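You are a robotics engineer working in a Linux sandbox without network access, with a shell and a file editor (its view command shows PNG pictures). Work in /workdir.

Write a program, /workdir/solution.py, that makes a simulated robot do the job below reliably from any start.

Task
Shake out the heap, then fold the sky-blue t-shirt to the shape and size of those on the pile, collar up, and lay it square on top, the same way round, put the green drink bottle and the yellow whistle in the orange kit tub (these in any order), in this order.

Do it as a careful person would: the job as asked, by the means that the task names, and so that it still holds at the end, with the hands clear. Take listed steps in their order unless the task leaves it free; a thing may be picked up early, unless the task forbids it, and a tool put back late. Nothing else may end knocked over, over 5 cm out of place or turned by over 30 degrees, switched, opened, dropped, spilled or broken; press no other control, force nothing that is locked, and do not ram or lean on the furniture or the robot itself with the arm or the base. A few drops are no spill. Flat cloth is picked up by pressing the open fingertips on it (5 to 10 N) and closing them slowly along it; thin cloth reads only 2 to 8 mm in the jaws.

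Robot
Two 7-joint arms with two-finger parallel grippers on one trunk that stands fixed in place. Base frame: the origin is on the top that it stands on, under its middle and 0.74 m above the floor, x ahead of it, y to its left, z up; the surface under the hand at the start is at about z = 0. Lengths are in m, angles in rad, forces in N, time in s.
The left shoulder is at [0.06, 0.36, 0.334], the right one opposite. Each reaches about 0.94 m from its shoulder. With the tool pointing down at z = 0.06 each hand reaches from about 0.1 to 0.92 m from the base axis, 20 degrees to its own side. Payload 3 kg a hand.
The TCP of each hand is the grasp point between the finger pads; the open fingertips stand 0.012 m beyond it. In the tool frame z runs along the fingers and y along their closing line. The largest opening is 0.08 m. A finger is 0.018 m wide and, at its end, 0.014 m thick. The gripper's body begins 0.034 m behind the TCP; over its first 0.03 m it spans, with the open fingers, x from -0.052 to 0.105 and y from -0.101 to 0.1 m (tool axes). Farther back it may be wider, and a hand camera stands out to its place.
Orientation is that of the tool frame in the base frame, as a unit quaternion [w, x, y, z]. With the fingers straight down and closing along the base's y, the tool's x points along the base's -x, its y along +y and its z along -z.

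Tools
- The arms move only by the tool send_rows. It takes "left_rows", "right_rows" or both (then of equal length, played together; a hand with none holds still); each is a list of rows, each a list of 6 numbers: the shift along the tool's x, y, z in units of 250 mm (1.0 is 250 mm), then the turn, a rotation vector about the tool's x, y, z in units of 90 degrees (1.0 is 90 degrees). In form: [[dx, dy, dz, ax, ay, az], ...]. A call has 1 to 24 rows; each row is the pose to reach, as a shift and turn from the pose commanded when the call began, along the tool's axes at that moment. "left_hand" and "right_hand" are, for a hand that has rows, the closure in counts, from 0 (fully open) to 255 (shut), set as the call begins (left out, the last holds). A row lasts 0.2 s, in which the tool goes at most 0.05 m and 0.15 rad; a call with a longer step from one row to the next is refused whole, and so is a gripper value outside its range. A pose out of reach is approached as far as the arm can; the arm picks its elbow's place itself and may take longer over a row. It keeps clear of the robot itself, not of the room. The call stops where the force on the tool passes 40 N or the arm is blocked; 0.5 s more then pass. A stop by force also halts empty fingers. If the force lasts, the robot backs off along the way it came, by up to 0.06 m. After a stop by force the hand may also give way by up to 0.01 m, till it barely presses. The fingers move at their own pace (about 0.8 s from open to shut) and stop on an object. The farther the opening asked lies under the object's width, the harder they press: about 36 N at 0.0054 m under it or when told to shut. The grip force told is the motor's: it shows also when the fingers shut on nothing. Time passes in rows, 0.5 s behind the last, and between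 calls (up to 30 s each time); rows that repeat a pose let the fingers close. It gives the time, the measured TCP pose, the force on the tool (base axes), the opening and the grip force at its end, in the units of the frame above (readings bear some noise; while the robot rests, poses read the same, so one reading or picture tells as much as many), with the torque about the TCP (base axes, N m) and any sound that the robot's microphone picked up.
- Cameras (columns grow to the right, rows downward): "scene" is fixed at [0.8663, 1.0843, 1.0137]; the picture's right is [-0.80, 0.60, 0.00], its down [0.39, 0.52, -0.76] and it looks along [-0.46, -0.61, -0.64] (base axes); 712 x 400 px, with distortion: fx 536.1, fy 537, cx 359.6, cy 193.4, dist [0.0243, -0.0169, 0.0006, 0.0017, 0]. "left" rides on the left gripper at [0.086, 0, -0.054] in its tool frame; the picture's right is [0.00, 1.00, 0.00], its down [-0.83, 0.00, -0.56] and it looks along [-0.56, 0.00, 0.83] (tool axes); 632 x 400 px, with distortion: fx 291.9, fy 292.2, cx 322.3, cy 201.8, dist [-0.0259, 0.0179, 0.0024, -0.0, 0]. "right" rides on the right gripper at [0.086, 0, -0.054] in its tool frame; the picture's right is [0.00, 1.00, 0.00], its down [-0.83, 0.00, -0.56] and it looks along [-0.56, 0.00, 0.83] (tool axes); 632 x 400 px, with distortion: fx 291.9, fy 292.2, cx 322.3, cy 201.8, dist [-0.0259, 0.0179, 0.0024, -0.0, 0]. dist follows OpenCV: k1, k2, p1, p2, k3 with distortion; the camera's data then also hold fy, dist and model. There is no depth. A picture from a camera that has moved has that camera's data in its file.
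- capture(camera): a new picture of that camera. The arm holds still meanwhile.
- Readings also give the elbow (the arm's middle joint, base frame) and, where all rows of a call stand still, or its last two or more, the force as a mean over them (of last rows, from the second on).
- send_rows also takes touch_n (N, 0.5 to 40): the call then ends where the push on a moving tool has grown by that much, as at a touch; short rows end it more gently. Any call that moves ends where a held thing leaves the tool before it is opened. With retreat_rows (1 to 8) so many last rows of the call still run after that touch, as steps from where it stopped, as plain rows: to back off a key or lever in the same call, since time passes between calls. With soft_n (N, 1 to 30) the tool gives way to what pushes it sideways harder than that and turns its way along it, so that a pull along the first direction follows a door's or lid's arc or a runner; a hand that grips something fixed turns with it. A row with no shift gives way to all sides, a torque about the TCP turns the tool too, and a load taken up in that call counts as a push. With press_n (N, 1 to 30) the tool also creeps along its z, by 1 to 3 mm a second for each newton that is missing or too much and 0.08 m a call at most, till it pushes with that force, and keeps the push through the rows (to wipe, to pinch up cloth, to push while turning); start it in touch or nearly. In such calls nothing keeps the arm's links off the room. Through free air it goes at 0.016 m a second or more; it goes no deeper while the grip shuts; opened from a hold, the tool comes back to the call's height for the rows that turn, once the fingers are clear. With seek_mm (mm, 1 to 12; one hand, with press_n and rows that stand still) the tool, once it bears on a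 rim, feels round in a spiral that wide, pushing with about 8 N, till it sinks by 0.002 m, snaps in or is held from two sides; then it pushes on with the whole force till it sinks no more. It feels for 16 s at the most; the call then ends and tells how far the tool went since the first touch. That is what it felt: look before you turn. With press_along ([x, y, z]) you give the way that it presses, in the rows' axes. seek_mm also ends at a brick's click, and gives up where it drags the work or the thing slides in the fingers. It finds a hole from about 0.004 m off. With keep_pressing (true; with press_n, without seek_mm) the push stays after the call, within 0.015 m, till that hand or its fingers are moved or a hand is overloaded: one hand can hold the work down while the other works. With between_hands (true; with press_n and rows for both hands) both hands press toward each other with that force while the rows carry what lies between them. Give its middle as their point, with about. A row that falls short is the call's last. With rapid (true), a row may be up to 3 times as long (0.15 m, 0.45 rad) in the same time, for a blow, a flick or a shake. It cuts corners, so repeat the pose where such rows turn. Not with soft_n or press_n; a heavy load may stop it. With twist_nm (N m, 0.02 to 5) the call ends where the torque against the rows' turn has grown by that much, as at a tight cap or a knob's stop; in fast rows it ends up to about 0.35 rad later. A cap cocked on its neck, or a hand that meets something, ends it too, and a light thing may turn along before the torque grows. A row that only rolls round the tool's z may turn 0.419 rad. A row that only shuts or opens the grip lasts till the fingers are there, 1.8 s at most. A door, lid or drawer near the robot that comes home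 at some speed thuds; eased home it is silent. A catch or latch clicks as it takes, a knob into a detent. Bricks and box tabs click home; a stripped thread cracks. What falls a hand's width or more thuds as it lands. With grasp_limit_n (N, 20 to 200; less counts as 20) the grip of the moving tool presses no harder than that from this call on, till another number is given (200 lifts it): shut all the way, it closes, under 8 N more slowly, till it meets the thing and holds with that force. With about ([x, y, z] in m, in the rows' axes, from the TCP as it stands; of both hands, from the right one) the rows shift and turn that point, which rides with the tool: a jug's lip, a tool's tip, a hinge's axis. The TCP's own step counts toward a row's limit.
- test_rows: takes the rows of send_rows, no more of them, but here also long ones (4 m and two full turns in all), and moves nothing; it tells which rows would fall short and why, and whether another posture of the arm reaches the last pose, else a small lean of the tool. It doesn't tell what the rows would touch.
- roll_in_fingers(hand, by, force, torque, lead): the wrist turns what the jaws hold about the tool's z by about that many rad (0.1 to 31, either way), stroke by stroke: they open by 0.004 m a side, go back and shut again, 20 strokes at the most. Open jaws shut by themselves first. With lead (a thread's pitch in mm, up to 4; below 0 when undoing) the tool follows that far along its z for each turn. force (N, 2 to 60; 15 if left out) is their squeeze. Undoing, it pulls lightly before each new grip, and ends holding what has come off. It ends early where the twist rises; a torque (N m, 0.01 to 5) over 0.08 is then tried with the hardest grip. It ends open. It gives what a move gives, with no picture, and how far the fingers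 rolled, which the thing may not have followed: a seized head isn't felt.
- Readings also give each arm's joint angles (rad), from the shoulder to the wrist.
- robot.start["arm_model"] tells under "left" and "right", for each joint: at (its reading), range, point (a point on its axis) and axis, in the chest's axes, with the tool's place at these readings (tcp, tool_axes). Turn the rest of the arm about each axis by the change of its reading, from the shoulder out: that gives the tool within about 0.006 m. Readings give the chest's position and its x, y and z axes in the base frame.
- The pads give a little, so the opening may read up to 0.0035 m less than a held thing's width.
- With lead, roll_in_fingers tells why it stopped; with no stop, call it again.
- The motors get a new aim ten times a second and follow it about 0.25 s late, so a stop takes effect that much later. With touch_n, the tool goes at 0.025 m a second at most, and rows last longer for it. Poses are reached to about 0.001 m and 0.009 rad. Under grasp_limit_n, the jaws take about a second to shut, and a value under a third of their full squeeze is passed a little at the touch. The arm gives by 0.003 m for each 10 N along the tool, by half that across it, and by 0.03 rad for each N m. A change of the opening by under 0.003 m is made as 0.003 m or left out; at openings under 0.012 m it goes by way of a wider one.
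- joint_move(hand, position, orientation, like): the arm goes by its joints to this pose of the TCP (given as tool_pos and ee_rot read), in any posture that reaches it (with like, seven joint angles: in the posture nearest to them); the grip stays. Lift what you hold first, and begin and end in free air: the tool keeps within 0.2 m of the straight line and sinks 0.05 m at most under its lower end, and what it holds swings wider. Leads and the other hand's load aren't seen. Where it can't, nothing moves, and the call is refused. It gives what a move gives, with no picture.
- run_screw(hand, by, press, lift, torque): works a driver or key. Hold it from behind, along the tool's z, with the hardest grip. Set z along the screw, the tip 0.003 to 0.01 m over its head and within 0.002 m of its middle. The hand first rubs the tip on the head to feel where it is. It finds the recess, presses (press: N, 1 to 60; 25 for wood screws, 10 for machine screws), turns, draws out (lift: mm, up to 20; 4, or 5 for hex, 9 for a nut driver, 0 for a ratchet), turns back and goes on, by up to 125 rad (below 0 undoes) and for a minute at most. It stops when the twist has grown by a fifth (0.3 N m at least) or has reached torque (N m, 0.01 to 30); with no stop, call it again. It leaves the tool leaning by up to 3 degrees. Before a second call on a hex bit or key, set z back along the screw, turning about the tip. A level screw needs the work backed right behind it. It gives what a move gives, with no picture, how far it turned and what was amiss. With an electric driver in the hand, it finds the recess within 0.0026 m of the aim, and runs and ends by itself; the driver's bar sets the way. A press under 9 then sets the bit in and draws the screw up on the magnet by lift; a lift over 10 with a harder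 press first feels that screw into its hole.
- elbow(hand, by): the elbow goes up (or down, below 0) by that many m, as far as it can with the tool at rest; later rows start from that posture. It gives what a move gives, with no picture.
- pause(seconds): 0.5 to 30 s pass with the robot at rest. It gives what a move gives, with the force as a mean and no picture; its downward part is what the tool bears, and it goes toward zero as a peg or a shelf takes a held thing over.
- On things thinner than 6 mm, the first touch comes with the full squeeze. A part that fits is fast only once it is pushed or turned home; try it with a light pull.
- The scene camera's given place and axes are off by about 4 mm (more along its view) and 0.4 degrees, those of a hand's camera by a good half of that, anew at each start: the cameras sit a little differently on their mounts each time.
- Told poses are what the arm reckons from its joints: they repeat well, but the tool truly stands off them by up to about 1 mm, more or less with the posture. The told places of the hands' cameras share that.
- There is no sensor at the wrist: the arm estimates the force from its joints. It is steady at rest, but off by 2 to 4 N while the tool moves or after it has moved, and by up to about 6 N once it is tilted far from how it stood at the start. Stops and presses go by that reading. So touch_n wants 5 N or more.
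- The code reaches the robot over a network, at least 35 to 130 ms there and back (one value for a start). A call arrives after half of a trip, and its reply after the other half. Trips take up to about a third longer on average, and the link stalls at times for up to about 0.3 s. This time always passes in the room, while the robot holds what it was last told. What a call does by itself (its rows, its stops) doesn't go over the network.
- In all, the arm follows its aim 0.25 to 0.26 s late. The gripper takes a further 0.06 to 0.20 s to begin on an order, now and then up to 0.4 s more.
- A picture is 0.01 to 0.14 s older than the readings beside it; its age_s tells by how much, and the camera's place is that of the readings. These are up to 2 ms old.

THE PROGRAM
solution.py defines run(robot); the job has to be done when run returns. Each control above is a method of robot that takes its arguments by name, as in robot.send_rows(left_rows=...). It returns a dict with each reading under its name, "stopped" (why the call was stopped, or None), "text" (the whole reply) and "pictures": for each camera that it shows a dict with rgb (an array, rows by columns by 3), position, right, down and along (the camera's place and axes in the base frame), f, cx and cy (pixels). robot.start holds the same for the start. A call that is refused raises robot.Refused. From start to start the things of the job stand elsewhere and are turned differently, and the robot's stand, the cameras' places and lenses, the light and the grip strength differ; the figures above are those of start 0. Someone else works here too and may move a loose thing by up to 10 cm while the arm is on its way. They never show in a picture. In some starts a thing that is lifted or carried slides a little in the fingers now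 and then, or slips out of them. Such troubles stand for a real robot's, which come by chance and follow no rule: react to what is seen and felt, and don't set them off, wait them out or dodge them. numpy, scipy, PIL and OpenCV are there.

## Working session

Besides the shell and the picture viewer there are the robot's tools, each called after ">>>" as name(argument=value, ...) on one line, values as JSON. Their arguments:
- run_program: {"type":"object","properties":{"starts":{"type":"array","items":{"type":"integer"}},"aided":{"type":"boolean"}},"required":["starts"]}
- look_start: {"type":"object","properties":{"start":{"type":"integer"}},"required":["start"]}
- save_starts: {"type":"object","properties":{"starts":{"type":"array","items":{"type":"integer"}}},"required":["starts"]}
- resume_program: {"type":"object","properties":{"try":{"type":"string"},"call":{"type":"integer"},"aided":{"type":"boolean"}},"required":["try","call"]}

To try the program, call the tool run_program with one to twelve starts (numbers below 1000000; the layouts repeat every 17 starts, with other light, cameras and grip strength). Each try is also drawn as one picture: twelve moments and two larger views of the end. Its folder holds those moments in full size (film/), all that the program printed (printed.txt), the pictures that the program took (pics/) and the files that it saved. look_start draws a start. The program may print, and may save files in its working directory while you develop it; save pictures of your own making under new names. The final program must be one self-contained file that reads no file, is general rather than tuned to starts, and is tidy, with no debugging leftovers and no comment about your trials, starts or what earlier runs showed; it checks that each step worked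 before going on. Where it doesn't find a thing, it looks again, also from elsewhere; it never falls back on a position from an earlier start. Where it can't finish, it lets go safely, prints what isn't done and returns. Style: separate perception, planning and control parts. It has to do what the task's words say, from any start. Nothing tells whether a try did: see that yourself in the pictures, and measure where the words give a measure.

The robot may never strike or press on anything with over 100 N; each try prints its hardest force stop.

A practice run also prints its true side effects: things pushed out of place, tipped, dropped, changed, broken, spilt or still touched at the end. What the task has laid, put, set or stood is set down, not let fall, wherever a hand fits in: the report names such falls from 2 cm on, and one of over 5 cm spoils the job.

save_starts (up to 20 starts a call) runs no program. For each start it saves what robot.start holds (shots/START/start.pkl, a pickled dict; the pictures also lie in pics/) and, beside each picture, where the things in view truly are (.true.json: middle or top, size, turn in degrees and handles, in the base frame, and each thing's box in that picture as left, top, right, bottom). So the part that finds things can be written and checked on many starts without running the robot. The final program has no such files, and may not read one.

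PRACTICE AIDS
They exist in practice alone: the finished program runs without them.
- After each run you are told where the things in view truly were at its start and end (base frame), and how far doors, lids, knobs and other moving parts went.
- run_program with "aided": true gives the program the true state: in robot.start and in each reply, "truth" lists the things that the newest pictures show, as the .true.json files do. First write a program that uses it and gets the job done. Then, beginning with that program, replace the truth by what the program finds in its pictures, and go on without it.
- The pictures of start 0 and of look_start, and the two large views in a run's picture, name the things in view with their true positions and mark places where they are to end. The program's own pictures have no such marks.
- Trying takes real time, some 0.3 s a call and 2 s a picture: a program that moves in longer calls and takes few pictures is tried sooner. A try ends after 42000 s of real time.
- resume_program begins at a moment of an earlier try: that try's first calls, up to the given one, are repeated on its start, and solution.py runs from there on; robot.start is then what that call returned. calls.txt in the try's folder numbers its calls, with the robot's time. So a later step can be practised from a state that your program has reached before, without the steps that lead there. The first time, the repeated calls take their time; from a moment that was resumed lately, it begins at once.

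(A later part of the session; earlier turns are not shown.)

>>> run_program(starts=[16,33,50,67,84,101,118,135,152,169,186,203], aided=true)

```text
start 16: the program ran to its end; ended at 33 s after 24 calls; force stops 0; side effects: none; picture: runs/004_start16/film.png
truly, at the start (base frame, m): sky-blue t-shirt middle [0.507, -0.054, 0.032], its own corners (two of the hem, then the upper outer ends) [[0.586, -0.05, 0.001], [0.514, -0.059, 0.001], [0.458, 0.044, 0.001], [0.562, -0.131, 0.001]], the middle of its top edge [0.423, -0.032, 0.005], 21% lying open; green drink bottle middle [0.461, 0.264, 0.078], turned 90.0 degrees; tub top [0.579, 0.314, 0.012], turned 90.0 degrees; yellow whistle middle [0.481, 0.358, 0.018], turned -77.0 degrees; orange kit tub middle [0.579, 0.314, 0.033], turned 90.0 degrees; football kit board middle [0.536, 0.314, 0.004], turned 90.0 degrees
truly, at the end (base frame, m): sky-blue t-shirt middle [0.33, 0.106, 0.017], its own corners (two of the hem, then the upper outer ends) [[0.359, -0.14, 0.002], [0.485, 0.126, 0.002], [0.317, 0.211, 0.04], [0.307, 0.0, 0.009]], the middle of its top edge [0.3, 0.125, 0.002], 40% lying open; green drink bottle middle [0.461, 0.264, 0.078], turned 90.0 degrees; tub top [0.579, 0.314, 0.012], turned 90.0 degrees; yellow whistle middle [0.481, 0.358, 0.018], turned -77.0 degrees; folded white t-shirt middle [0.504, -0.392, 0.039], turned 78.0 degrees; folded blue t-shirt middle [0.506, -0.393, 0.018], turned 76.0 degrees; shirt board middle [0.506, -0.396, 0.004], turned 77.0 degrees; football kit board middle [0.536, 0.314, 0.004], turned 90.0 degrees; orange kit tub middle [0.579, 0.314, 0.033], turned 90.0 degrees
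034
         h0 [0.427, -0.17, 0.193] h1 [0.429, 0.122, 0.219] s2 [0.421, 0.166, 0.494] s3 [0.419, -0.255, 0.486] n [0.388, -0.034, 0.396] open 0.17 top 0.513
[10] d=0.47 t=20.2 real=1435 stop=None L=[0.4201, 0.1845, 0.4998] F=[0.3, 1.2, 0.1] g=0.0044 R=[0.4198, -0.2845, 0.4999] F=[0.3, 0.5, 0.4] g=0.0034
         h0 [0.428, -0.164, 0.205] h1 [0.43, 0.123, 0.231] s2 [0.421, 0.181, 0.494] s3 [0.419, -0.27, 0.486] n [0.392, -0.043, 0.404] open 0.15 top 0.513
[11] d=0.50 t=21.0 real=1481 stop=None L=[0.4192, 0.2002, 0.5009] F=[1.5, -1.7, 0.9] g=0.0044 R=[0.4198, -0.2999, 0.4993] F=[-0.1, 3.1, 0.6] g=0.0034
         h0 [0.426, -0.161, 0.224] h1 [0.436, 0.114, 0.245] s2 [0.42, 0.196, 0.495] s3 [0.419, -0.285, 0.485] n [0.39, -0.046, 0.424] open 0.16 top 0.514
[12] d=0.53 t=21.8 real=1526 stop=None L=[0.4205, 0.2129, 0.4992] F=[-0.2, -4.8, 0.9] g=0.0044 R=[0.4197, -0.3136, 0.5004] F=[0.2, 8.3, 0.4] g=0.0034
         h0 [0.426, -0.164, 0.237] h1 [0.44, 0.103, 0.251] s2 [0.421, 0.209, 0.494] s3 [0.419, -0.298, 0.486] n [0.395, -0.048, 0.433] open 0.15 top 0.513
   cap scene real=1532
   cap left real=1538
[13] lay t=27.9 real=1815 stop=None L=[0.3135, 0.2117, 0.1227] F=[1.2, -5.3, 1.0] g=0.0044 R=[0.3178, -0.3098, 0.1268] F=[0.4, 5.7, 1.8] g=0.0034
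      ["right hand out of reach, approached as far as the arm can: row 17 (row 17: the arm would meet the robot's body; short by 0.006 m and 0.0 rad)"]
         h0 [0.466, -0.161, 0.004] h1 [0.449, 0.105, 0.002] s2 [0.314, 0.208, 0.118] s3 [0.317, -0.294, 0.112] n [0.298, -0.048, 0.054] open 0.4 top 0.138
[14] open t=30.8 real=1889 stop=None L=[0.3126, 0.2114, 0.1228] F=[0.8, 2.1, 0.6] g=0.0487 R=[0.3176, -0.3096, 0.1268] F=[0.9, -0.4, 1.4] g=0.049
         h0 [0.359, -0.14, 0.002] h1 [0.485, 0.126, 0.002] s2 [0.317, 0.211, 0.04] s3 [0.307, 0.0, 0.009] n [0.3, 0.125, 0.002] open 0.4 top 0.054
[15]  t=32.8 real=1903 stop=None L=[0.2812, 0.2235, 0.144] F=[-0.1, 1.7, 0.1] g=0.0487 R=[0.3153, -0.3096, 0.1277] F=[1.0, -0.3, 0.5] g=0.049
      ['left hand out of reach, approached as far as the arm can: row 1 (row 1: joint 4 at its end (1 is at the shoulder); short by 0.032 m and 0.0 rad)', 'right hand out of reach, approached as far as the arm can: row 1 (row 1: joint 4 at its end (1 is at the shoulder); short by 0.067 m and 0.0 rad)']
         h0 [0.359, -0.14, 0.002] h1 [0.485, 0.126, 0.002] s2 [0.317, 0.211, 0.04] s3 [0.307, 0.0, 0.009] n [0.3, 0.125, 0.002] open 0.4 top 0.054
   cap right real=1905
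   cap scene real=1907

start 33: the program ran to its end; ended at 30 s after 24 calls; force stops 0; side effects: none; picture: runs/004_start33/film.png
truly, at the start (base frame, m): sky-blue t-shirt middle [0.507, -0.054, 0.032], its own corners (two of the hem, then the upper outer ends) [[0.586, -0.05, 0.001], [0.514, -0.059, 0.001], [0.458, 0.044, 0.001], [0.562, -0.131, 0.001]], the middle of its top edge [0.423, -0.032, 0.005], 21% lying open; green drink bottle middle [0.461, 0.264, 0.078], turned 90.0 degrees; tub top [0.579, 0.314, 0.012], turned 90.0 degrees; yellow whistle middle [0.481, 0.358, 0.018], turned -77.0 degrees; orange kit tub middle [0.579, 0.314, 0.033], turned 90.0 degrees; football kit board middle [0.536, 0.314, 0.004], turned 90.0 degrees; folded white t-shirt middle [0.504, -0.392, 0.039], turned 78.0 degrees; folded blue t-shirt middle [0.506, -0.393, 0.018], turned 76.0 degrees; shirt board middle [0.506, -0.396, 0.004], turned 77.0 degrees
truly, at the end (base frame, m): sky-blue t-shirt middle [0.51, 0.187, 0.022], its own corners (two of the hem, then the upper outer ends) [[0.626, 0.164, 0.003], [0.508, 0.151, 0.002], [0.294, 0.193, 0.023], [0.672, 0.204, 0.001]], the middle of its top edge [0.502, 0.14, 0.027], 30% lying open; green drink bottle middle [0.461, 0.264, 0.078], turned 90.0 degrees; tub top [0.579, 0.314, 0.012], turned 90.0 degrees; yellow whistle middle [0.481, 0.358, 0.018], turned -77.0 degrees; folded white t-shirt middle [0.504, -0.392, 0.039], turned 78.0 degrees; folded blue t-shirt middle [0.506, -0.393, 0.018], turned 76.0 degrees; shirt board middle [0.506, -0.396, 0.004], turned 77.0 degrees; football kit board middle [0.536, 0.314, 0.004], turned 90.0 degrees; orange kit tub middle [0.579,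 0.314, 0.033], turned 90.0 degrees
, 0.185, 0.4996] F=[-0.2, 0.3, -0.5] g=0.0043 R=[0.4196, -0.284, 0.4995] F=[0.2, 3.9, -0.7] g=0.0032
         h0 [0.43, -0.166, 0.195] h1 [0.429, 0.123, 0.219] s2 [0.42, 0.181, 0.485] s3 [0.42, -0.277, 0.485] n [0.405, -0.049, 0.394] open 0.15 top 0.502
[11] d=0.50 t=19.1 real=1209 stop=None L=[0.42, 0.1994, 0.4997] F=[-0.1, -1.7, 0.4] g=0.0043 R=[0.4209, -0.2994, 0.5006] F=[-0.6, 5.3, -1.2] g=0.0032
         h0 [0.433, -0.163, 0.215] h1 [0.443, 0.115, 0.234] s2 [0.421, 0.196, 0.486] s3 [0.421, -0.293, 0.486] n [0.405, -0.052, 0.414] open 0.14 top 0.506
[12] d=0.53 t=20.1 real=1265 stop=stopped in row 1 (right hand): the held thing left the tool; the commanded pose is now the measured one L=[0.4206, 0.2154, 0.4998] F=[-0.1, -0.6, -1.5] g=0.0043 R=[0.4192, -0.3158, 0.5] F=[-1.1, 1.7, 0.0] g=0.0
      ['stopped in row 1 (right hand): the held thing left the tool; the commanded pose is now the measured one']
         h0 [0.409, 0.258, 0.036] h1 [0.511, 0.383, 0.287] s2 [0.422, 0.212, 0.486] s3 [0.316, 0.362, 0.123] n [0.46, 0.3, 0.29] open 0.18 top 0.502
   cap scene real=1270
   cap left real=1275
[13] lay t=26.1 real=1571 stop=None L=[0.3129, 0.2108, 0.1215] F=[0.2, 0.9, -0.5] g=0.0043 R=[0.3166, -0.3103, 0.1245] F=[0.7, 0.7, 0.5] g=0.0
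      ["right hand out of reach, approached as far as the arm can: row 17 (row 17: the arm would meet the robot's body; short by 0.004 m and 0.0 rad)"]
         h0 [0.626, 0.164, 0.003] h1 [0.508, 0.151, 0.002] s2 [0.314, 0.207, 0.107] s3 [0.672, 0.202, 0.001] n [0.501, 0.14, 0.027] open 0.28 top 0.124
[14] open t=27.9 real=1645 stop=None L=[0.3134, 0.2106, 0.1215] F=[0.4, 0.5, 0.7] g=0.0484 R=[0.3167, -0.3103, 0.1245] F=[0.7, 0.8, 0.4] g=0.0484
         h0 [0.626, 0.164, 0.003] h1 [0.508, 0.151, 0.002] s2 [0.294, 0.193, 0.023] s3 [0.672, 0.204, 0.001] n [0.502, 0.14, 0.027] open 0.3 top 0.08
[15]  t=29.8 real=1655 stop=None L=[0.2815, 0.2221, 0.1435] F=[-0.6, 0.7, -1.4] g=0.0484 R=[0.3156, -0.3096, 0.1255] F=[0.2, 1.4, 0.5] g=0.0484
      ['left hand out of reach, approached as far as the arm can: row 1 (row 1: joint 4 at its end (1 is at the shoulder); short by 0.031 m and 0.0 rad)', 'right hand out of reach, approached as far as the arm can: row 1 (row 1: joint 4 at its end (1 is at the shoulder); short by 0.068 m and 0.0 rad)']
         h0 [0.626, 0.164, 0.003] h1 [0.508, 0.151, 0.002] s2 [0.294, 0.193, 0.023] s3 [0.672, 0.204, 0.001] n [0.502, 0.14, 0.027] open 0.3 top 0.08
   cap right real=1657
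   cap scene real=1659

start 50: the program ran to its end; ended at 27 s after 24 calls; force stops 1, the hardest at 42 N; side effects: none; picture: runs/004_start50/film.png
truly, at the start (base frame, m): sky-blue t-shirt middle [0.507, -0.054, 0.032], its own corners (two of the hem, then the upper outer ends) [[0.586, -0.05, 0.001], [0.514, -0.059, 0.001], [0.458, 0.044, 0.001], [0.562, -0.131, 0.001]], the middle of its top edge [0.423, -0.032, 0.005], 21% lying open; green drink bottle middle [0.461, 0.264, 0.078], turned 90.0 degrees; tub top [0.579, 0.314, 0.012], turned 90.0 degrees; yellow whistle middle [0.481, 0.358, 0.018], turned -77.0 degrees; orange kit tub middle [0.579, 0.314, 0.033], turned 90.0 degrees; football kit board middle [0.536, 0.314, 0.004], turned 90.0 degrees
truly, at the end (base frame, m): sky-blue t-shirt middle [0.531, -0.277, 0.028], its own corners (two of the hem, then the upper outer ends) [[0.551, -0.308, 0.047], [0.629, -0.315, 0.006], [0.663, -0.196, 0.007], [0.321, -0.333, 0.013]], the middle of its top edge [0.486, -0.261, 0.001], 41% lying open; green drink bottle middle [0.461, 0.264, 0.078], turned 90.0 degrees; tub top [0.579, 0.314, 0.012], turned 90.0 degrees; yellow whistle middle [0.481, 0.358, 0.018], turned -77.0 degrees; folded white t-shirt middle [0.504, -0.393, 0.039], turned 78.0 degrees; folded blue t-shirt middle [0.506, -0.393, 0.018], turned 76.0 degrees; shirt board middle [0.506, -0.396, 0.004], turned 77.0 degrees; football kit board middle [0.536, 0.314, 0.004], turned 90.0 degrees; orange kit tub middle [0.579, 0.314, 0.033], turned 90.0 degrees
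.16 top 0.514
[11] d=0.50 t=15.5 real=940 stop=None L=[0.4205, 0.1998, 0.4996] F=[0.4, -4.1, -1.1] g=0.0055 R=[0.4205, -0.2995, 0.5009] F=[0.0, 2.2, 1.2] g=0.0043
      ['stops so far: 1, the hardest at 42 N']
         h0 [0.429, -0.169, 0.22] h1 [0.432, 0.114, 0.239] s2 [0.421, 0.195, 0.497] s3 [0.421, -0.288, 0.501] n [0.407, -0.049, 0.417] open 0.15 top 0.514
[12] d=0.53 t=16.6 real=1016 stop=stopped in row 1 (left hand): the held thing left the tool; the commanded pose is now the measured one L=[0.42, 0.2153, 0.4997] F=[-0.6, -1.4, -0.6] g=0.0 R=[0.4193, -0.3159, 0.4994] F=[0.3, -1.6, 0.6] g=0.0043
      ['stops so far: 1, the hardest at 42 N', 'stopped in row 1 (left hand): the held thing left the tool; the commanded pose is now the measured one']
         h0 [0.346, -0.484, 0.241] h1 [0.4, -0.529, 0.075] s2 [0.406, -0.443, 0.069] s3 [0.42, -0.305, 0.499] n [0.328, -0.388, 0.293] open 0.18 top 0.506
   cap scene real=1024
   cap left real=1032
[13] lay t=22.8 real=1374 stop=None L=[0.3136, 0.2106, 0.1216] F=[2.0, 0.1, -0.1] g=0.0 R=[0.317, -0.3112, 0.1242] F=[-0.3, -2.5, 1.7] g=0.0043
      ["right hand out of reach, approached as far as the arm can: row 17 (row 17: the arm would meet the robot's body; short by 0.004 m and 0.0 rad)", 'stops so far: 1, the hardest at 42 N']
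         h0 [0.551, -0.308, 0.047] h1 [0.629, -0.315, 0.006] s2 [0.663, -0.196, 0.007] s3 [0.318, -0.3, 0.124] n [0.486, -0.261, 0.001] open 0.37 top 0.131
[14] open t=24.6 real=1454 stop=None L=[0.3136, 0.2105, 0.1217] F=[2.1, 0.0, -0.1] g=0.0485 R=[0.3167, -0.3103, 0.1244] F=[-0.7, -3.1, 1.8] g=0.048
      ['stops so far: 1, the hardest at 42 N']
         h0 [0.551, -0.308, 0.047] h1 [0.629, -0.315, 0.006] s2 [0.663, -0.196, 0.007] s3 [0.321, -0.333, 0.013] n [0.486, -0.261, 0.001] open 0.41 top 0.088
[15]  t=26.5 real=1465 stop=None L=[0.2818, 0.2214, 0.1433] F=[0.3, -0.2, -0.5] g=0.0485 R=[0.3166, -0.3103, 0.1245] F=[-0.4, -3.0, 1.6] g=0.048
      ['left hand out of reach, approached as far as the arm can: row 1 (row 1: joint 4 at its end (1 is at the shoulder); short by 0.032 m and 0.0 rad)', 'right hand out of reach, approached as far as the arm can: row 1 (row 1: joint 4 at its end (1 is at the shoulder); short by 0.07 m and 0.0 rad)', 'stops so far: 1, the hardest at 42 N']
         h0 [0.551, -0.308, 0.047] h1 [0.629, -0.315, 0.006] s2 [0.663, -0.196, 0.007] s3 [0.321, -0.333, 0.013] n [0.486, -0.261, 0.001] open 0.41 top 0.088
   cap right real=1467
   cap scene real=1469

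start 67: the program ran to its end; ended at 32 s after 23 calls; force stops 0; side effects: none; picture: runs/004_start67/film.png
truly, at the start (base frame, m): sky-blue t-shirt middle [0.507, -0.054, 0.032], its own corners (two of the hem, then the upper outer ends) [[0.586, -0.05, 0.001], [0.514, -0.059, 0.001], [0.458, 0.044, 0.001], [0.562, -0.131, 0.001]], the middle of its top edge [0.423, -0.032, 0.005], 21% lying open; green drink bottle middle [0.461, 0.264, 0.078], turned 90.0 degrees; tub top [0.579, 0.314, 0.012], turned 90.0 degrees; yellow whistle middle [0.481, 0.358, 0.018], turned -77.0 degrees; orange kit tub middle [0.579, 0.314, 0.033], turned 90.0 degrees; football kit board middle [0.536, 0.314, 0.004], turned 90.0 degrees
truly, at the end (base frame, m): sky-blue t-shirt middle [0.331, -0.194, 0.017], its own corners (two of the hem, then the upper outer ends) [[0.496, -0.184, 0.003], [0.316, 0.048, 0.013], [0.214, -0.181, 0.006], [0.322, -0.384, 0.003]], the middle of its top edge [0.282, -0.205, 0.006], 41% lying open; green drink bottle middle [0.461, 0.264, 0.078], turned 90.0 degrees; tub top [0.579, 0.314, 0.012], turned 90.0 degrees; yellow whistle middle [0.481, 0.358, 0.018], turned -77.0 degrees; folded white t-shirt middle [0.504, -0.392, 0.039], turned 78.0 degrees; folded blue t-shirt middle [0.506, -0.393, 0.018], turned 76.0 degrees; shirt board middle [0.506, -0.396, 0.004], turned 77.0 degrees; football kit board middle [0.536, 0.314, 0.004], turned 90.0 degrees; orange kit tub middle [0.579, 0.314, 0.033], turned 90.0 degrees
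0.431, -0.171, 0.194] h1 [0.431, 0.123, 0.22] s2 [0.421, 0.166, 0.495] s3 [0.42, -0.26, 0.495] n [0.385, -0.038, 0.396] open 0.17 top 0.513
[9] d=0.47 t=18.8 real=1358 stop=None L=[0.42, 0.1852, 0.5001] F=[0.0, -0.8, -0.9] g=0.0044 R=[0.4202, -0.2851, 0.4997] F=[-1.2, 2.2, -0.3] g=0.0037
         h0 [0.43, -0.165, 0.206] h1 [0.431, 0.123, 0.231] s2 [0.421, 0.181, 0.495] s3 [0.42, -0.274, 0.494] n [0.39, -0.046, 0.406] open 0.16 top 0.513
[10] d=0.50 t=19.6 real=1405 stop=None L=[0.4194, 0.1991, 0.4998] F=[0.0, -4.2, 0.3] g=0.0044 R=[0.4194, -0.2995, 0.5005] F=[0.4, 3.9, 0.0] g=0.0037
         h0 [0.428, -0.165, 0.223] h1 [0.438, 0.114, 0.242] s2 [0.42, 0.195, 0.494] s3 [0.42, -0.289, 0.495] n [0.394, -0.05, 0.422] open 0.15 top 0.512
[11] d=0.53 t=20.4 real=1455 stop=None L=[0.42, 0.2131, 0.5] F=[-0.4, -9.8, 0.3] g=0.0044 R=[0.4206, -0.3131, 0.5002] F=[-1.2, 10.2, 0.7] g=0.0037
         h0 [0.428, -0.164, 0.236] h1 [0.444, 0.105, 0.251] s2 [0.421, 0.209, 0.495] s3 [0.421, -0.301, 0.494] n [0.403, -0.051, 0.432] open 0.14 top 0.516
   cap scene real=1463
   cap left real=1470
[12] lay t=27.7 real=1812 stop=None L=[0.3146, 0.2128, 0.122] F=[0.1, -8.6, -0.1] g=0.0044 R=[0.3179, -0.3098, 0.1252] F=[-2.7, 7.5, 1.6] g=0.0037
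      ["right hand out of reach, approached as far as the arm can: row 17 (row 17: the arm would meet the robot's body; short by 0.006 m and 0.0 rad)"]
         h0 [0.468, -0.16, 0.003] h1 [0.453, 0.12, 0.005] s2 [0.315, 0.209, 0.117] s3 [0.318, -0.298, 0.12] n [0.305, -0.051, 0.053] open 0.4 top 0.139
[13] open t=29.9 real=1884 stop=None L=[0.3146, 0.2129, 0.1223] F=[-0.5, -0.6, 1.4] g=0.0485 R=[0.318, -0.3097, 0.1254] F=[-2.6, 1.0, 0.4] g=0.0485
         h0 [0.496, -0.184, 0.003] h1 [0.316, 0.048, 0.013] s2 [0.214, -0.181, 0.006] s3 [0.322, -0.384, 0.003] n [0.282, -0.205, 0.006] open 0.41 top 0.062
[14]  t=31.8 real=1899 stop=None L=[0.2823, 0.2241, 0.1437] F=[-1.1, 0.2, 1.0] g=0.0485 R=[0.317, -0.3097, 0.1261] F=[-1.1, -0.2, -0.6] g=0.0485
      ['left hand out of reach, approached as far as the arm can: row 1 (row 1: joint 4 at its end (1 is at the shoulder); short by 0.032 m and 0.0 rad)', 'right hand out of reach, approached as far as the arm can: row 1 (row 1: joint 4 at its end (1 is at the shoulder); short by 0.069 m and 0.0 rad)']
         h0 [0.496, -0.184, 0.003] h1 [0.316, 0.048, 0.013] s2 [0.214, -0.181, 0.006] s3 [0.322, -0.384, 0.003] n [0.282, -0.205, 0.006] open 0.41 top 0.062
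   cap right real=1901
   cap scene real=1903

start 84: the program ran to its end; ended at 34 s after 27 calls; force stops 0; side effects: none; picture: runs/004_start84/film.png
truly, at the start (base frame, m): sky-blue t-shirt middle [0.507, -0.054, 0.032], its own corners (two of the hem, then the upper outer ends) [[0.586, -0.05, 0.001], [0.514, -0.059, 0.001], [0.458, 0.044, 0.001], [0.562, -0.131, 0.001]], the middle of its top edge [0.423, -0.032, 0.005], 21% lying open; green drink bottle middle [0.461, 0.264, 0.078], turned 90.0 degrees; tub top [0.579, 0.314, 0.012], turned 90.0 degrees; yellow whistle middle [0.481, 0.358, 0.018], turned -77.0 degrees; orange kit tub middle [0.579, 0.314, 0.033], turned 90.0 degrees; football kit board middle [0.536, 0.314, 0.004], turned 90.0 degrees
truly, at the end (base frame, m): sky-blue t-shirt middle [0.317, -0.027, 0.012], its own corners (two of the hem, then the upper outer ends) [[0.419, -0.226, 0.002], [0.474, 0.054, 0.002], [0.312, 0.201, 0.009], [0.295, -0.218, 0.009]], the middle of its top edge [0.29, -0.021, 0.004], 50% lying open; green drink bottle middle [0.461, 0.264, 0.078], turned 90.0 degrees; tub top [0.579, 0.314, 0.012], turned 90.0 degrees; yellow whistle middle [0.481, 0.358, 0.018], turned -77.0 degrees; folded white t-shirt middle [0.504, -0.392, 0.039], turned 78.0 degrees; folded blue t-shirt middle [0.506, -0.393, 0.018], turned 76.0 degrees; shirt board middle [0.506, -0.396, 0.004], turned 77.0 degrees; football kit board middle [0.536, 0.314, 0.004], turned 90.0 degrees; orange kit tub middle [0.579, 0.314, 0.033], turned 90.0 degrees
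h1 [0.42, 0.001, 0.316] s2 [0.421, 0.086, 0.483] s3 [0.42, -0.19, 0.483] n [0.344, -0.061, 0.359] open 0.23 top 0.507
   cap scene real=1568
[13] d=0.38 t=22.1 real=1601 stop=None L=[0.4201, 0.14, 0.5] F=[0.3, -2.5, -1.3] g=0.0024 R=[0.4208, -0.2401, 0.4998] F=[-0.4, 1.7, 0.4] g=0.0032
         h0 [0.441, -0.093, 0.279] h1 [0.433, -0.003, 0.363] s2 [0.42, 0.126, 0.486] s3 [0.422, -0.228, 0.483] n [0.426, -0.073, 0.362] open 0.2 top 0.511
[14] d=0.41 t=22.9 real=1636 stop=None L=[0.4197, 0.1549, 0.4996] F=[0.0, -4.4, -0.8] g=0.0024 R=[0.4195, -0.2545, 0.4999] F=[-0.4, 3.5, 1.3] g=0.0032
         h0 [0.446, -0.095, 0.297] h1 [0.421, -0.009, 0.38] s2 [0.42, 0.141, 0.486] s3 [0.421, -0.243, 0.483] n [0.404, -0.069, 0.376] open 0.2 top 0.516
[15] d=0.44 t=23.7 real=1669 stop=None L=[0.4204, 0.1693, 0.5002] F=[0.2, -5.3, 0.1] g=0.0024 R=[0.4204, -0.2685, 0.4999] F=[0.1, 5.6, 0.9] g=0.0031
         h0 [0.45, -0.142, 0.291] h1 [0.417, 0.003, 0.354] s2 [0.421, 0.155, 0.487] s3 [0.421, -0.257, 0.483] n [0.403, -0.067, 0.394] open 0.19 top 0.523
   cap scene real=1673
   cap left real=1679
[16] lay t=29.8 real=1900 stop=None L=[0.2813, 0.1662, 0.0919] F=[1.3, -4.4, 1.5] g=0.0024 R=[0.3008, -0.265, 0.1059] F=[0.8, 4.7, 0.9] g=0.0031
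      ['right hand out of reach, approached as far as the arm can: row 18 (row 18: joint 4 at its end (1 is at the shoulder); short by 0.023 m and 0.0 rad)']
         h0 [0.452, -0.222, 0.002] h1 [0.457, 0.053, 0.002] s2 [0.282, 0.152, 0.078] s3 [0.302, -0.253, 0.089] n [0.305, -0.065, 0.001] open 0.43 top 0.124
[17] open t=31.6 real=1943 stop=None L=[0.2813, 0.1667, 0.0915] F=[1.5, -1.2, -0.4] g=0.0482 R=[0.3, -0.2667, 0.1056] F=[0.5, 0.4, 0.4] g=0.0487
         h0 [0.419, -0.226, 0.002] h1 [0.474, 0.054, 0.002] s2 [0.312, 0.201, 0.009] s3 [0.295, -0.218, 0.009] n [0.29, -0.021, 0.004] open 0.5 top 0.048
[18]  t=34.3 real=1965 stop=None L=[0.2576, 0.1911, 0.123] F=[0.6, -0.7, 0.3] g=0.0482 R=[0.3001, -0.2667, 0.1056] F=[0.2, 0.1, 1.2] g=0.0487
      ['left hand out of reach, approached as far as the arm can: row 1 (row 1: joint 4 at its end (1 is at the shoulder); short by 0.033 m and 0.0 rad)', 'right hand out of reach, approached as far as the arm can: row 1 (row 1: joint 4 at its end (1 is at the shoulder); short by 0.071 m and 0.0 rad)']
         h0 [0.419, -0.226, 0.002] h1 [0.474, 0.054, 0.002] s2 [0.312, 0.201, 0.009] s3 [0.295, -0.218, 0.009] n [0.29, -0.021, 0.004] open 0.5 top 0.048
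   cap right real=1967
   cap scene real=1969

start 101: the program ran to its end; ended at 37 s after 29 calls; force stops 0; side effects: none; picture: runs/004_start101/film.png
truly, at the start (base frame, m): sky-blue t-shirt middle [0.507, -0.054, 0.032], its own corners (two of the hem, then the upper outer ends) [[0.586, -0.05, 0.001], [0.514, -0.059, 0.001], [0.458, 0.044, 0.001], [0.562, -0.131, 0.001]], the middle of its top edge [0.423, -0.032, 0.005], 21% lying open; green drink bottle middle [0.461, 0.264, 0.078], turned 90.0 degrees; tub top [0.579, 0.314, 0.012], turned 90.0 degrees; yellow whistle middle [0.481, 0.358, 0.018], turned -77.0 degrees; orange kit tub middle [0.579, 0.314, 0.033], turned 90.0 degrees; football kit board middle [0.536, 0.314, 0.004], turned 90.0 degrees; folded white t-shirt middle [0.504, -0.392, 0.039], turned 78.0 degrees
truly, at the end (base frame, m): sky-blue t-shirt middle [0.497, 0.247, 0.046], its own corners (two of the hem, then the upper outer ends) [[0.449, 0.347, 0.011], [0.624, 0.218, 0.013], [0.323, 0.191, 0.002], [0.487, 0.312, 0.017]], the middle of its top edge [0.535, 0.213, 0.059], 23% lying open; green drink bottle middle [0.461, 0.264, 0.078], turned 90.0 degrees; tub top [0.579, 0.314, 0.012], turned 90.0 degrees; yellow whistle middle [0.481, 0.358, 0.018], turned -77.0 degrees; folded white t-shirt middle [0.504, -0.392, 0.039], turned 78.0 degrees; folded blue t-shirt middle [0.506, -0.393, 0.018], turned 76.0 degrees; shirt board middle [0.506, -0.396, 0.004], turned 77.0 degrees; football kit board middle [0.536, 0.314, 0.004], turned 90.0 degrees; orange kit tub middle [0.579, 0.314, 0.033], turned 90.0 degrees
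] F=[1.0, -3.5, -1.0] g=0.0018 R=[0.42, -0.2995, 0.4999] F=[-2.5, 1.8, -2.4] g=0.0033
         h0 [0.422, -0.172, 0.202] h1 [0.434, 0.111, 0.21] s2 [0.424, 0.186, 0.481] s3 [0.42, -0.287, 0.482] n [0.411, -0.051, 0.42] open 0.15 top 0.498
[16] d=0.53 t=27.0 real=1702 stop=None L=[0.4201, 0.2139, 0.4999] F=[-1.3, -6.1, -0.4] g=0.0018 R=[0.42, -0.3139, 0.5005] F=[-2.2, 3.6, -1.6] g=0.003
         h0 [0.425, -0.173, 0.219] h1 [0.44, 0.105, 0.221] s2 [0.424, 0.198, 0.481] s3 [0.42, -0.299, 0.484] n [0.417, -0.046, 0.431] open 0.15 top 0.503
[17] d=0.56 t=27.8 real=1727 stop=stopped in row 1 (right hand): the held thing left the tool; the commanded pose is now the measured one L=[0.4201, 0.2321, 0.4998] F=[0.5, -0.8, -0.2] g=0.0018 R=[0.4195, -0.3316, 0.4999] F=[-0.3, -1.9, 0.6] g=0.0
      ['stopped in row 1 (right hand): the held thing left the tool; the commanded pose is now the measured one']
         h0 [0.454, 0.384, 0.026] h1 [0.53, 0.379, 0.22] s2 [0.425, 0.218, 0.483] s3 [0.364, 0.413, 0.097] n [0.442, 0.294, 0.244] open 0.19 top 0.497
   cap scene real=1732
   cap left real=1737
[18] lay t=33.2 real=1911 stop=None L=[0.3139, 0.2253, 0.1218] F=[1.7, 0.9, 0.7] g=0.0018 R=[0.3213, -0.3254, 0.1279] F=[-1.1, -1.5, -3.1] g=0.0
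      ['right hand out of reach, approached as far as the arm can: row 17 (row 17: joint 4 at its end (1 is at the shoulder); short by 0.01 m and 0.0 rad)']
         h0 [0.449, 0.347, 0.011] h1 [0.62, 0.204, 0.018] s2 [0.32, 0.21, 0.108] s3 [0.487, 0.312, 0.017] n [0.533, 0.213, 0.059] open 0.21 top 0.119
[19] open t=35.0 real=1969 stop=None L=[0.314, 0.225, 0.122] F=[1.5, 0.9, 0.7] g=0.0485 R=[0.3213, -0.3253, 0.1279] F=[-1.3, -1.4, -3.3] g=0.049
         h0 [0.449, 0.347, 0.011] h1 [0.624, 0.218, 0.013] s2 [0.323, 0.191, 0.002] s3 [0.487, 0.312, 0.017] n [0.535, 0.213, 0.059] open 0.23 top 0.106
[20]  t=36.6 real=1976 stop=None L=[0.2896, 0.2298, 0.1382] F=[-0.1, 1.5, -0.6] g=0.0485 R=[0.3212, -0.3253, 0.1279] F=[-0.4, -1.2, -2.7] g=0.049
      ['left hand out of reach, approached as far as the arm can: row 1 (row 1: joint 4 at its end (1 is at the shoulder); short by 0.041 m and 0.0 rad)', 'right hand out of reach, approached as far as the arm can: row 1 (row 1: joint 4 at its end (1 is at the shoulder); short by 0.072 m and 0.0 rad)']
         h0 [0.449, 0.347, 0.011] h1 [0.624, 0.218, 0.013] s2 [0.323, 0.191, 0.002] s3 [0.487, 0.312, 0.017] n [0.535, 0.213, 0.059] open 0.23 top 0.106
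   cap right real=1978
   cap scene real=1981

start 118: the program ran to its end; ended at 25 s after 23 calls; force stops 0; side effects: none; picture: runs/004_start118/film.png
truly, at the start (base frame, m): sky-blue t-shirt middle [0.507, -0.054, 0.032], its own corners (two of the hem, then the upper outer ends) [[0.586, -0.05, 0.001], [0.514, -0.059, 0.001], [0.458, 0.044, 0.001], [0.562, -0.131, 0.001]], the middle of its top edge [0.423, -0.032, 0.005], 21% lying open; green drink bottle middle [0.461, 0.264, 0.078], turned 90.0 degrees; tub top [0.579, 0.314, 0.012], turned 90.0 degrees; yellow whistle middle [0.481, 0.358, 0.018], turned -77.0 degrees; orange kit tub middle [0.579, 0.314, 0.033], turned 90.0 degrees; football kit board middle [0.536, 0.314, 0.004], turned 90.0 degrees
truly, at the end (base frame, m): sky-blue t-shirt middle [0.506, 0.176, 0.031], its own corners (two of the hem, then the upper outer ends) [[0.425, 0.195, 0.002], [0.396, 0.145, 0.002], [0.641, 0.134, 0.001], [0.463, 0.222, 0.01]], the middle of its top edge [0.516, 0.115, 0.007], 21% lying open; green drink bottle middle [0.461, 0.264, 0.078], turned 90.0 degrees; tub top [0.579, 0.314, 0.012], turned 90.0 degrees; yellow whistle middle [0.481, 0.358, 0.018], turned -77.0 degrees; folded white t-shirt middle [0.504, -0.392, 0.039], turned 78.0 degrees; folded blue t-shirt middle [0.506, -0.393, 0.018], turned 76.0 degrees; shirt board middle [0.506, -0.396, 0.004], turned 77.0 degrees; football kit board middle [0.536, 0.314, 0.004], turned 90.0 degrees; orange kit tub middle [0.579, 0.314, 0.033], turned 90.0 degrees
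 0.5006] F=[-0.4, -0.5, -2.8] g=0.004 R=[0.42, -0.2704, 0.4995] F=[0.7, 0.0, -1.5] g=0.0043
         h0 [0.425, -0.168, 0.193] h1 [0.422, 0.125, 0.223] s2 [0.421, 0.162, 0.488] s3 [0.42, -0.259, 0.492] n [0.407, -0.046, 0.383] open 0.16 top 0.511
[9] d=0.47 t=17.3 real=1245 stop=None L=[0.4196, 0.185, 0.4996] F=[-0.6, -0.2, -1.6] g=0.004 R=[0.42, -0.2851, 0.4996] F=[0.0, 1.0, -2.3] g=0.0043
         h0 [0.427, -0.164, 0.207] h1 [0.427, 0.125, 0.234] s2 [0.42, 0.177, 0.487] s3 [0.42, -0.274, 0.492] n [0.41, -0.049, 0.398] open 0.14 top 0.51
[10] d=0.50 t=18.1 real=1298 stop=None L=[0.4203, 0.1994, 0.5007] F=[0.7, -3.8, -2.7] g=0.004 R=[0.4205, -0.2988, 0.5006] F=[0.6, 4.0, -2.9] g=0.0043
         h0 [0.429, -0.161, 0.223] h1 [0.44, 0.113, 0.245] s2 [0.421, 0.192, 0.489] s3 [0.42, -0.288, 0.493] n [0.409, -0.05, 0.416] open 0.14 top 0.511
[11] d=0.53 t=18.9 real=1357 stop=None L=[0.4188, 0.2133, 0.4991] F=[-1.0, -8.9, -2.4] g=0.004 R=[0.4203, -0.3133, 0.5005] F=[-1.0, 9.7, -1.7] g=0.004
         h0 [0.431, -0.163, 0.236] h1 [0.439, 0.109, 0.251] s2 [0.419, 0.206, 0.487] s3 [0.42, -0.3, 0.493] n [0.413, -0.051, 0.427] open 0.13 top 0.514
   cap scene real=1363
   cap left real=1369
[12] lay t=20.1 real=1440 stop=stopped in row 3 (right hand): the held thing left the tool; the commanded pose is now the measured one L=[0.5121, 0.2145, 0.5009] F=[-1.0, -0.2, -1.2] g=0.004 R=[0.512, -0.3154, 0.501] F=[0.9, -0.8, -2.1] g=0.0
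      ['stopped in row 3 (right hand): the held thing left the tool; the commanded pose is now the measured one']
         h0 [0.492, 0.196, 0.032] h1 [0.588, 0.149, 0.208] s2 [0.512, 0.207, 0.489] s3 [0.539, 0.3, 0.065] n [0.575, 0.182, 0.273] open 0.16 top 0.511
[13] open t=21.9 real=1538 stop=None L=[0.5122, 0.2144, 0.5007] F=[-1.0, -0.3, -3.6] g=0.0485 R=[0.5123, -0.3155, 0.501] F=[-1.7, 0.7, -1.5] g=0.049
         h0 [0.425, 0.195, 0.002] h1 [0.396, 0.145, 0.002] s2 [0.641, 0.134, 0.001] s3 [0.463, 0.222, 0.01] n [0.516, 0.115, 0.007] open 0.21 top 0.119
[14]  t=25.0 real=1565 stop=None L=[0.2621, 0.2432, 0.2607] F=[-1.8, -0.8, -1.4] g=0.0485 R=[0.2653, -0.3031, 0.2636] F=[0.4, 0.0, -1.6] g=0.049
      ["right hand out of reach, approached as far as the arm can: row 4 (row 4: the arm would meet the robot's body; short by 0.005 m and 0.0 rad)"]
         h0 [0.425, 0.195, 0.002] h1 [0.396, 0.145, 0.002] s2 [0.641, 0.134, 0.001] s3 [0.463, 0.222, 0.01] n [0.516, 0.115, 0.007] open 0.21 top 0.119
   cap right real=1568
   cap scene real=1570

start 135: the program ran to its end; ended at 29 s after 23 calls; force stops 0; side effects: none; picture: runs/004_start135/film.png
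truly, at the start (base frame, m): sky-blue t-shirt middle [0.507, -0.054, 0.032], its own corners (two of the hem, then the upper outer ends) [[0.586, -0.05, 0.001], [0.514, -0.059, 0.001], [0.458, 0.044, 0.001], [0.562, -0.131, 0.001]], the middle of its top edge [0.423, -0.032, 0.005], 21% lying open; green drink bottle middle [0.461, 0.264, 0.078], turned 90.0 degrees; tub top [0.579, 0.314, 0.012], turned 90.0 degrees; yellow whistle middle [0.481, 0.358, 0.018], turned -77.0 degrees; orange kit tub middle [0.579, 0.314, 0.033], turned 90.0 degrees; football kit board middle [0.536, 0.314, 0.004], turned 90.0 degrees
truly, at the end (base frame, m): sky-blue t-shirt middle [0.552, -0.288, 0.035], its own corners (two of the hem, then the upper outer ends) [[0.594, -0.375, 0.051], [0.547, -0.278, 0.001], [0.704, -0.296, 0.008], [0.335, -0.303, 0.001]], the middle of its top edge [0.538, -0.248, 0.021], 31% lying open; green drink bottle middle [0.461, 0.264, 0.078], turned 90.0 degrees; tub top [0.579, 0.314, 0.012], turned 90.0 degrees; yellow whistle middle [0.481, 0.358, 0.018], turned -77.0 degrees; folded white t-shirt middle [0.504, -0.393, 0.039], turned 78.0 degrees; folded blue t-shirt middle [0.506, -0.393, 0.018], turned 76.0 degrees; shirt board middle [0.506, -0.396, 0.004], turned 77.0 degrees; football kit board middle [0.536, 0.314, 0.004], turned 90.0 degrees; orange kit tub middle [0.579, 0.314, 0.033], turned 90.0 degrees
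0.8, -0.5] g=0.0044 R=[0.42, -0.2854, 0.4996] F=[-0.8, 3.5, -1.4] g=0.0024
         h0 [0.427, -0.169, 0.189] h1 [0.426, 0.121, 0.211] s2 [0.414, 0.184, 0.469] s3 [0.415, -0.287, 0.46] n [0.415, -0.052, 0.389] open 0.15 top 0.495
[10] d=0.50 t=18.0 real=1103 stop=None L=[0.4197, 0.1999, 0.5002] F=[0.1, -3.1, -0.5] g=0.0044 R=[0.4196, -0.2995, 0.5005] F=[-1.0, 5.6, -1.8] g=0.0024
         h0 [0.433, -0.167, 0.207] h1 [0.434, 0.114, 0.223] s2 [0.41, 0.196, 0.467] s3 [0.414, -0.292, 0.466] n [0.417, -0.053, 0.407] open 0.15 top 0.502
[11] d=0.53 t=18.9 real=1159 stop=stopped in row 1 (left hand): the held thing left the tool; the commanded pose is now the measured one L=[0.4198, 0.2152, 0.4999] F=[1.7, 1.5, -0.8] g=0.0 R=[0.4207, -0.3159, 0.4998] F=[-1.3, 2.0, -2.1] g=0.0023
      ['stopped in row 1 (left hand): the held thing left the tool; the commanded pose is now the measured one']
         h0 [0.371, -0.5, 0.241] h1 [0.417, -0.358, 0.051] s2 [0.403, -0.318, 0.051] s3 [0.409, -0.34, 0.476] n [0.368, -0.375, 0.259] open 0.13 top 0.49
   cap scene real=1164
   cap left real=1169
[12] lay t=24.9 real=1513 stop=None L=[0.3137, 0.2105, 0.1218] F=[0.5, -0.4, 1.1] g=0.0 R=[0.3165, -0.3099, 0.1241] F=[-0.3, 1.2, -0.2] g=0.0024
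      ["right hand out of reach, approached as far as the arm can: row 17 (row 17: the arm would meet the robot's body; short by 0.004 m and 0.0 rad)"]
         h0 [0.594, -0.375, 0.051] h1 [0.547, -0.278, 0.001] s2 [0.704, -0.296, 0.008] s3 [0.316, -0.322, 0.083] n [0.53, -0.25, 0.022] open 0.29 top 0.114
[13] open t=26.7 real=1588 stop=None L=[0.3138, 0.2104, 0.122] F=[0.7, 0.1, 1.1] g=0.0485 R=[0.3166, -0.3098, 0.1242] F=[-0.6, 1.1, 0.1] g=0.049
         h0 [0.594, -0.375, 0.051] h1 [0.547, -0.278, 0.001] s2 [0.704, -0.296, 0.008] s3 [0.335, -0.303, 0.001] n [0.538, -0.248, 0.021] open 0.31 top 0.077
[14]  t=28.6 real=1601 stop=None L=[0.2823, 0.2214, 0.1435] F=[1.9, 0.2, 1.0] g=0.0485 R=[0.3165, -0.3099, 0.1242] F=[-0.6, 1.0, 0.0] g=0.049
      ['left hand out of reach, approached as far as the arm can: row 1 (row 1: joint 4 at its end (1 is at the shoulder); short by 0.032 m and 0.0 rad)', 'right hand out of reach, approached as far as the arm can: row 1 (row 1: joint 4 at its end (1 is at the shoulder); short by 0.07 m and 0.0 rad)']
         h0 [0.594, -0.375, 0.051] h1 [0.547, -0.278, 0.001] s2 [0.704, -0.296, 0.008] s3 [0.335, -0.303, 0.001] n [0.538, -0.248, 0.021] open 0.31 top 0.077
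   cap right real=1604
   cap scene real=1605

start 152: the program ran to its end; ended at 26 s after 17 calls; force stops 0; side effects: none; picture: runs/004_start152/film.png
truly, at the start (base frame, m): sky-blue t-shirt middle [0.507, -0.054, 0.032], its own corners (two of the hem, then the upper outer ends) [[0.586, -0.05, 0.001], [0.514, -0.059, 0.001], [0.458, 0.044, 0.001], [0.562, -0.131, 0.001]], the middle of its top edge [0.423, -0.032, 0.005], 21% lying open; green drink bottle middle [0.461, 0.264, 0.078], turned 90.0 degrees; tub top [0.579, 0.314, 0.012], turned 90.0 degrees; yellow whistle middle [0.481, 0.358, 0.018], turned -77.0 degrees; orange kit tub middle [0.579, 0.314, 0.033], turned 90.0 degrees; football kit board middle [0.536, 0.314, 0.004], turned 90.0 degrees
truly, at the end (base frame, m): sky-blue t-shirt middle [0.434, -0.046, 0.025], its own corners (two of the hem, then the upper outer ends) [[0.481, -0.105, 0.002], [0.481, -0.113, 0.021], [0.546, 0.038, 0.001], [0.406, -0.005, 0.001]], the middle of its top edge [0.497, -0.101, 0.008], 21% lying open; green drink bottle middle [0.461, 0.264, 0.078], turned 90.0 degrees; tub top [0.579, 0.314, 0.012], turned 90.0 degrees; yellow whistle middle [0.481, 0.358, 0.018], turned -77.0 degrees; folded white t-shirt middle [0.504, -0.392, 0.039], turned 78.0 degrees; folded blue t-shirt middle [0.506, -0.393, 0.018], turned 76.0 degrees; shirt board middle [0.506, -0.396, 0.004], turned 77.0 degrees
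, -0.8] g=0.05
         h0 [0.586, -0.05, 0.001] h1 [0.514, -0.059, 0.001] s2 [0.458, 0.043, 0.002] s3 [0.562, -0.131, 0.001] n [0.423, -0.032, 0.005] open 0.21 top 0.111
[5] close t=10.5 real=525 stop=None L=[0.447, 0.0397, 0.0136] F=[1.8, 0.9, 7.6] g=0.0047 R=[0.3002, -0.4001, 0.3498] F=[1.4, 0.1, -0.7] g=0.05
         h0 [0.586, -0.05, 0.001] h1 [0.514, -0.058, 0.001] s2 [0.449, 0.038, 0.009] s3 [0.562, -0.131, 0.001] n [0.423, -0.032, 0.005] open 0.19 top 0.11
   cap left real=535
[6] lift t=15.1 real=865 stop=None L=[0.4022, -0.0495, 0.6912] F=[2.1, -0.3, -0.1] g=0.0047 R=[0.4003, -0.4499, 0.4201] F=[3.3, 0.3, -0.4] g=0.05
      ['left hand out of reach, approached as far as the arm can: row 16 (row 16: the arm is stretched; short by 0.025 m and 0.0 rad)']
         h0 [0.466, -0.12, 0.238] h1 [0.479, -0.11, 0.395] s2 [0.403, -0.051, 0.686] s3 [0.41, -0.018, 0.249] n [0.492, -0.091, 0.476] open 0.1 top 0.704
   cap right real=876
   cap scene real=886
[7] shake t=18.3 real=1078 stop=None L=[0.3989, -0.0498, 0.6926] F=[1.7, 0.2, 0.0] g=0.0047 R=[0.4003, -0.4498, 0.42] F=[4.7, -0.1, -1.4] g=0.05
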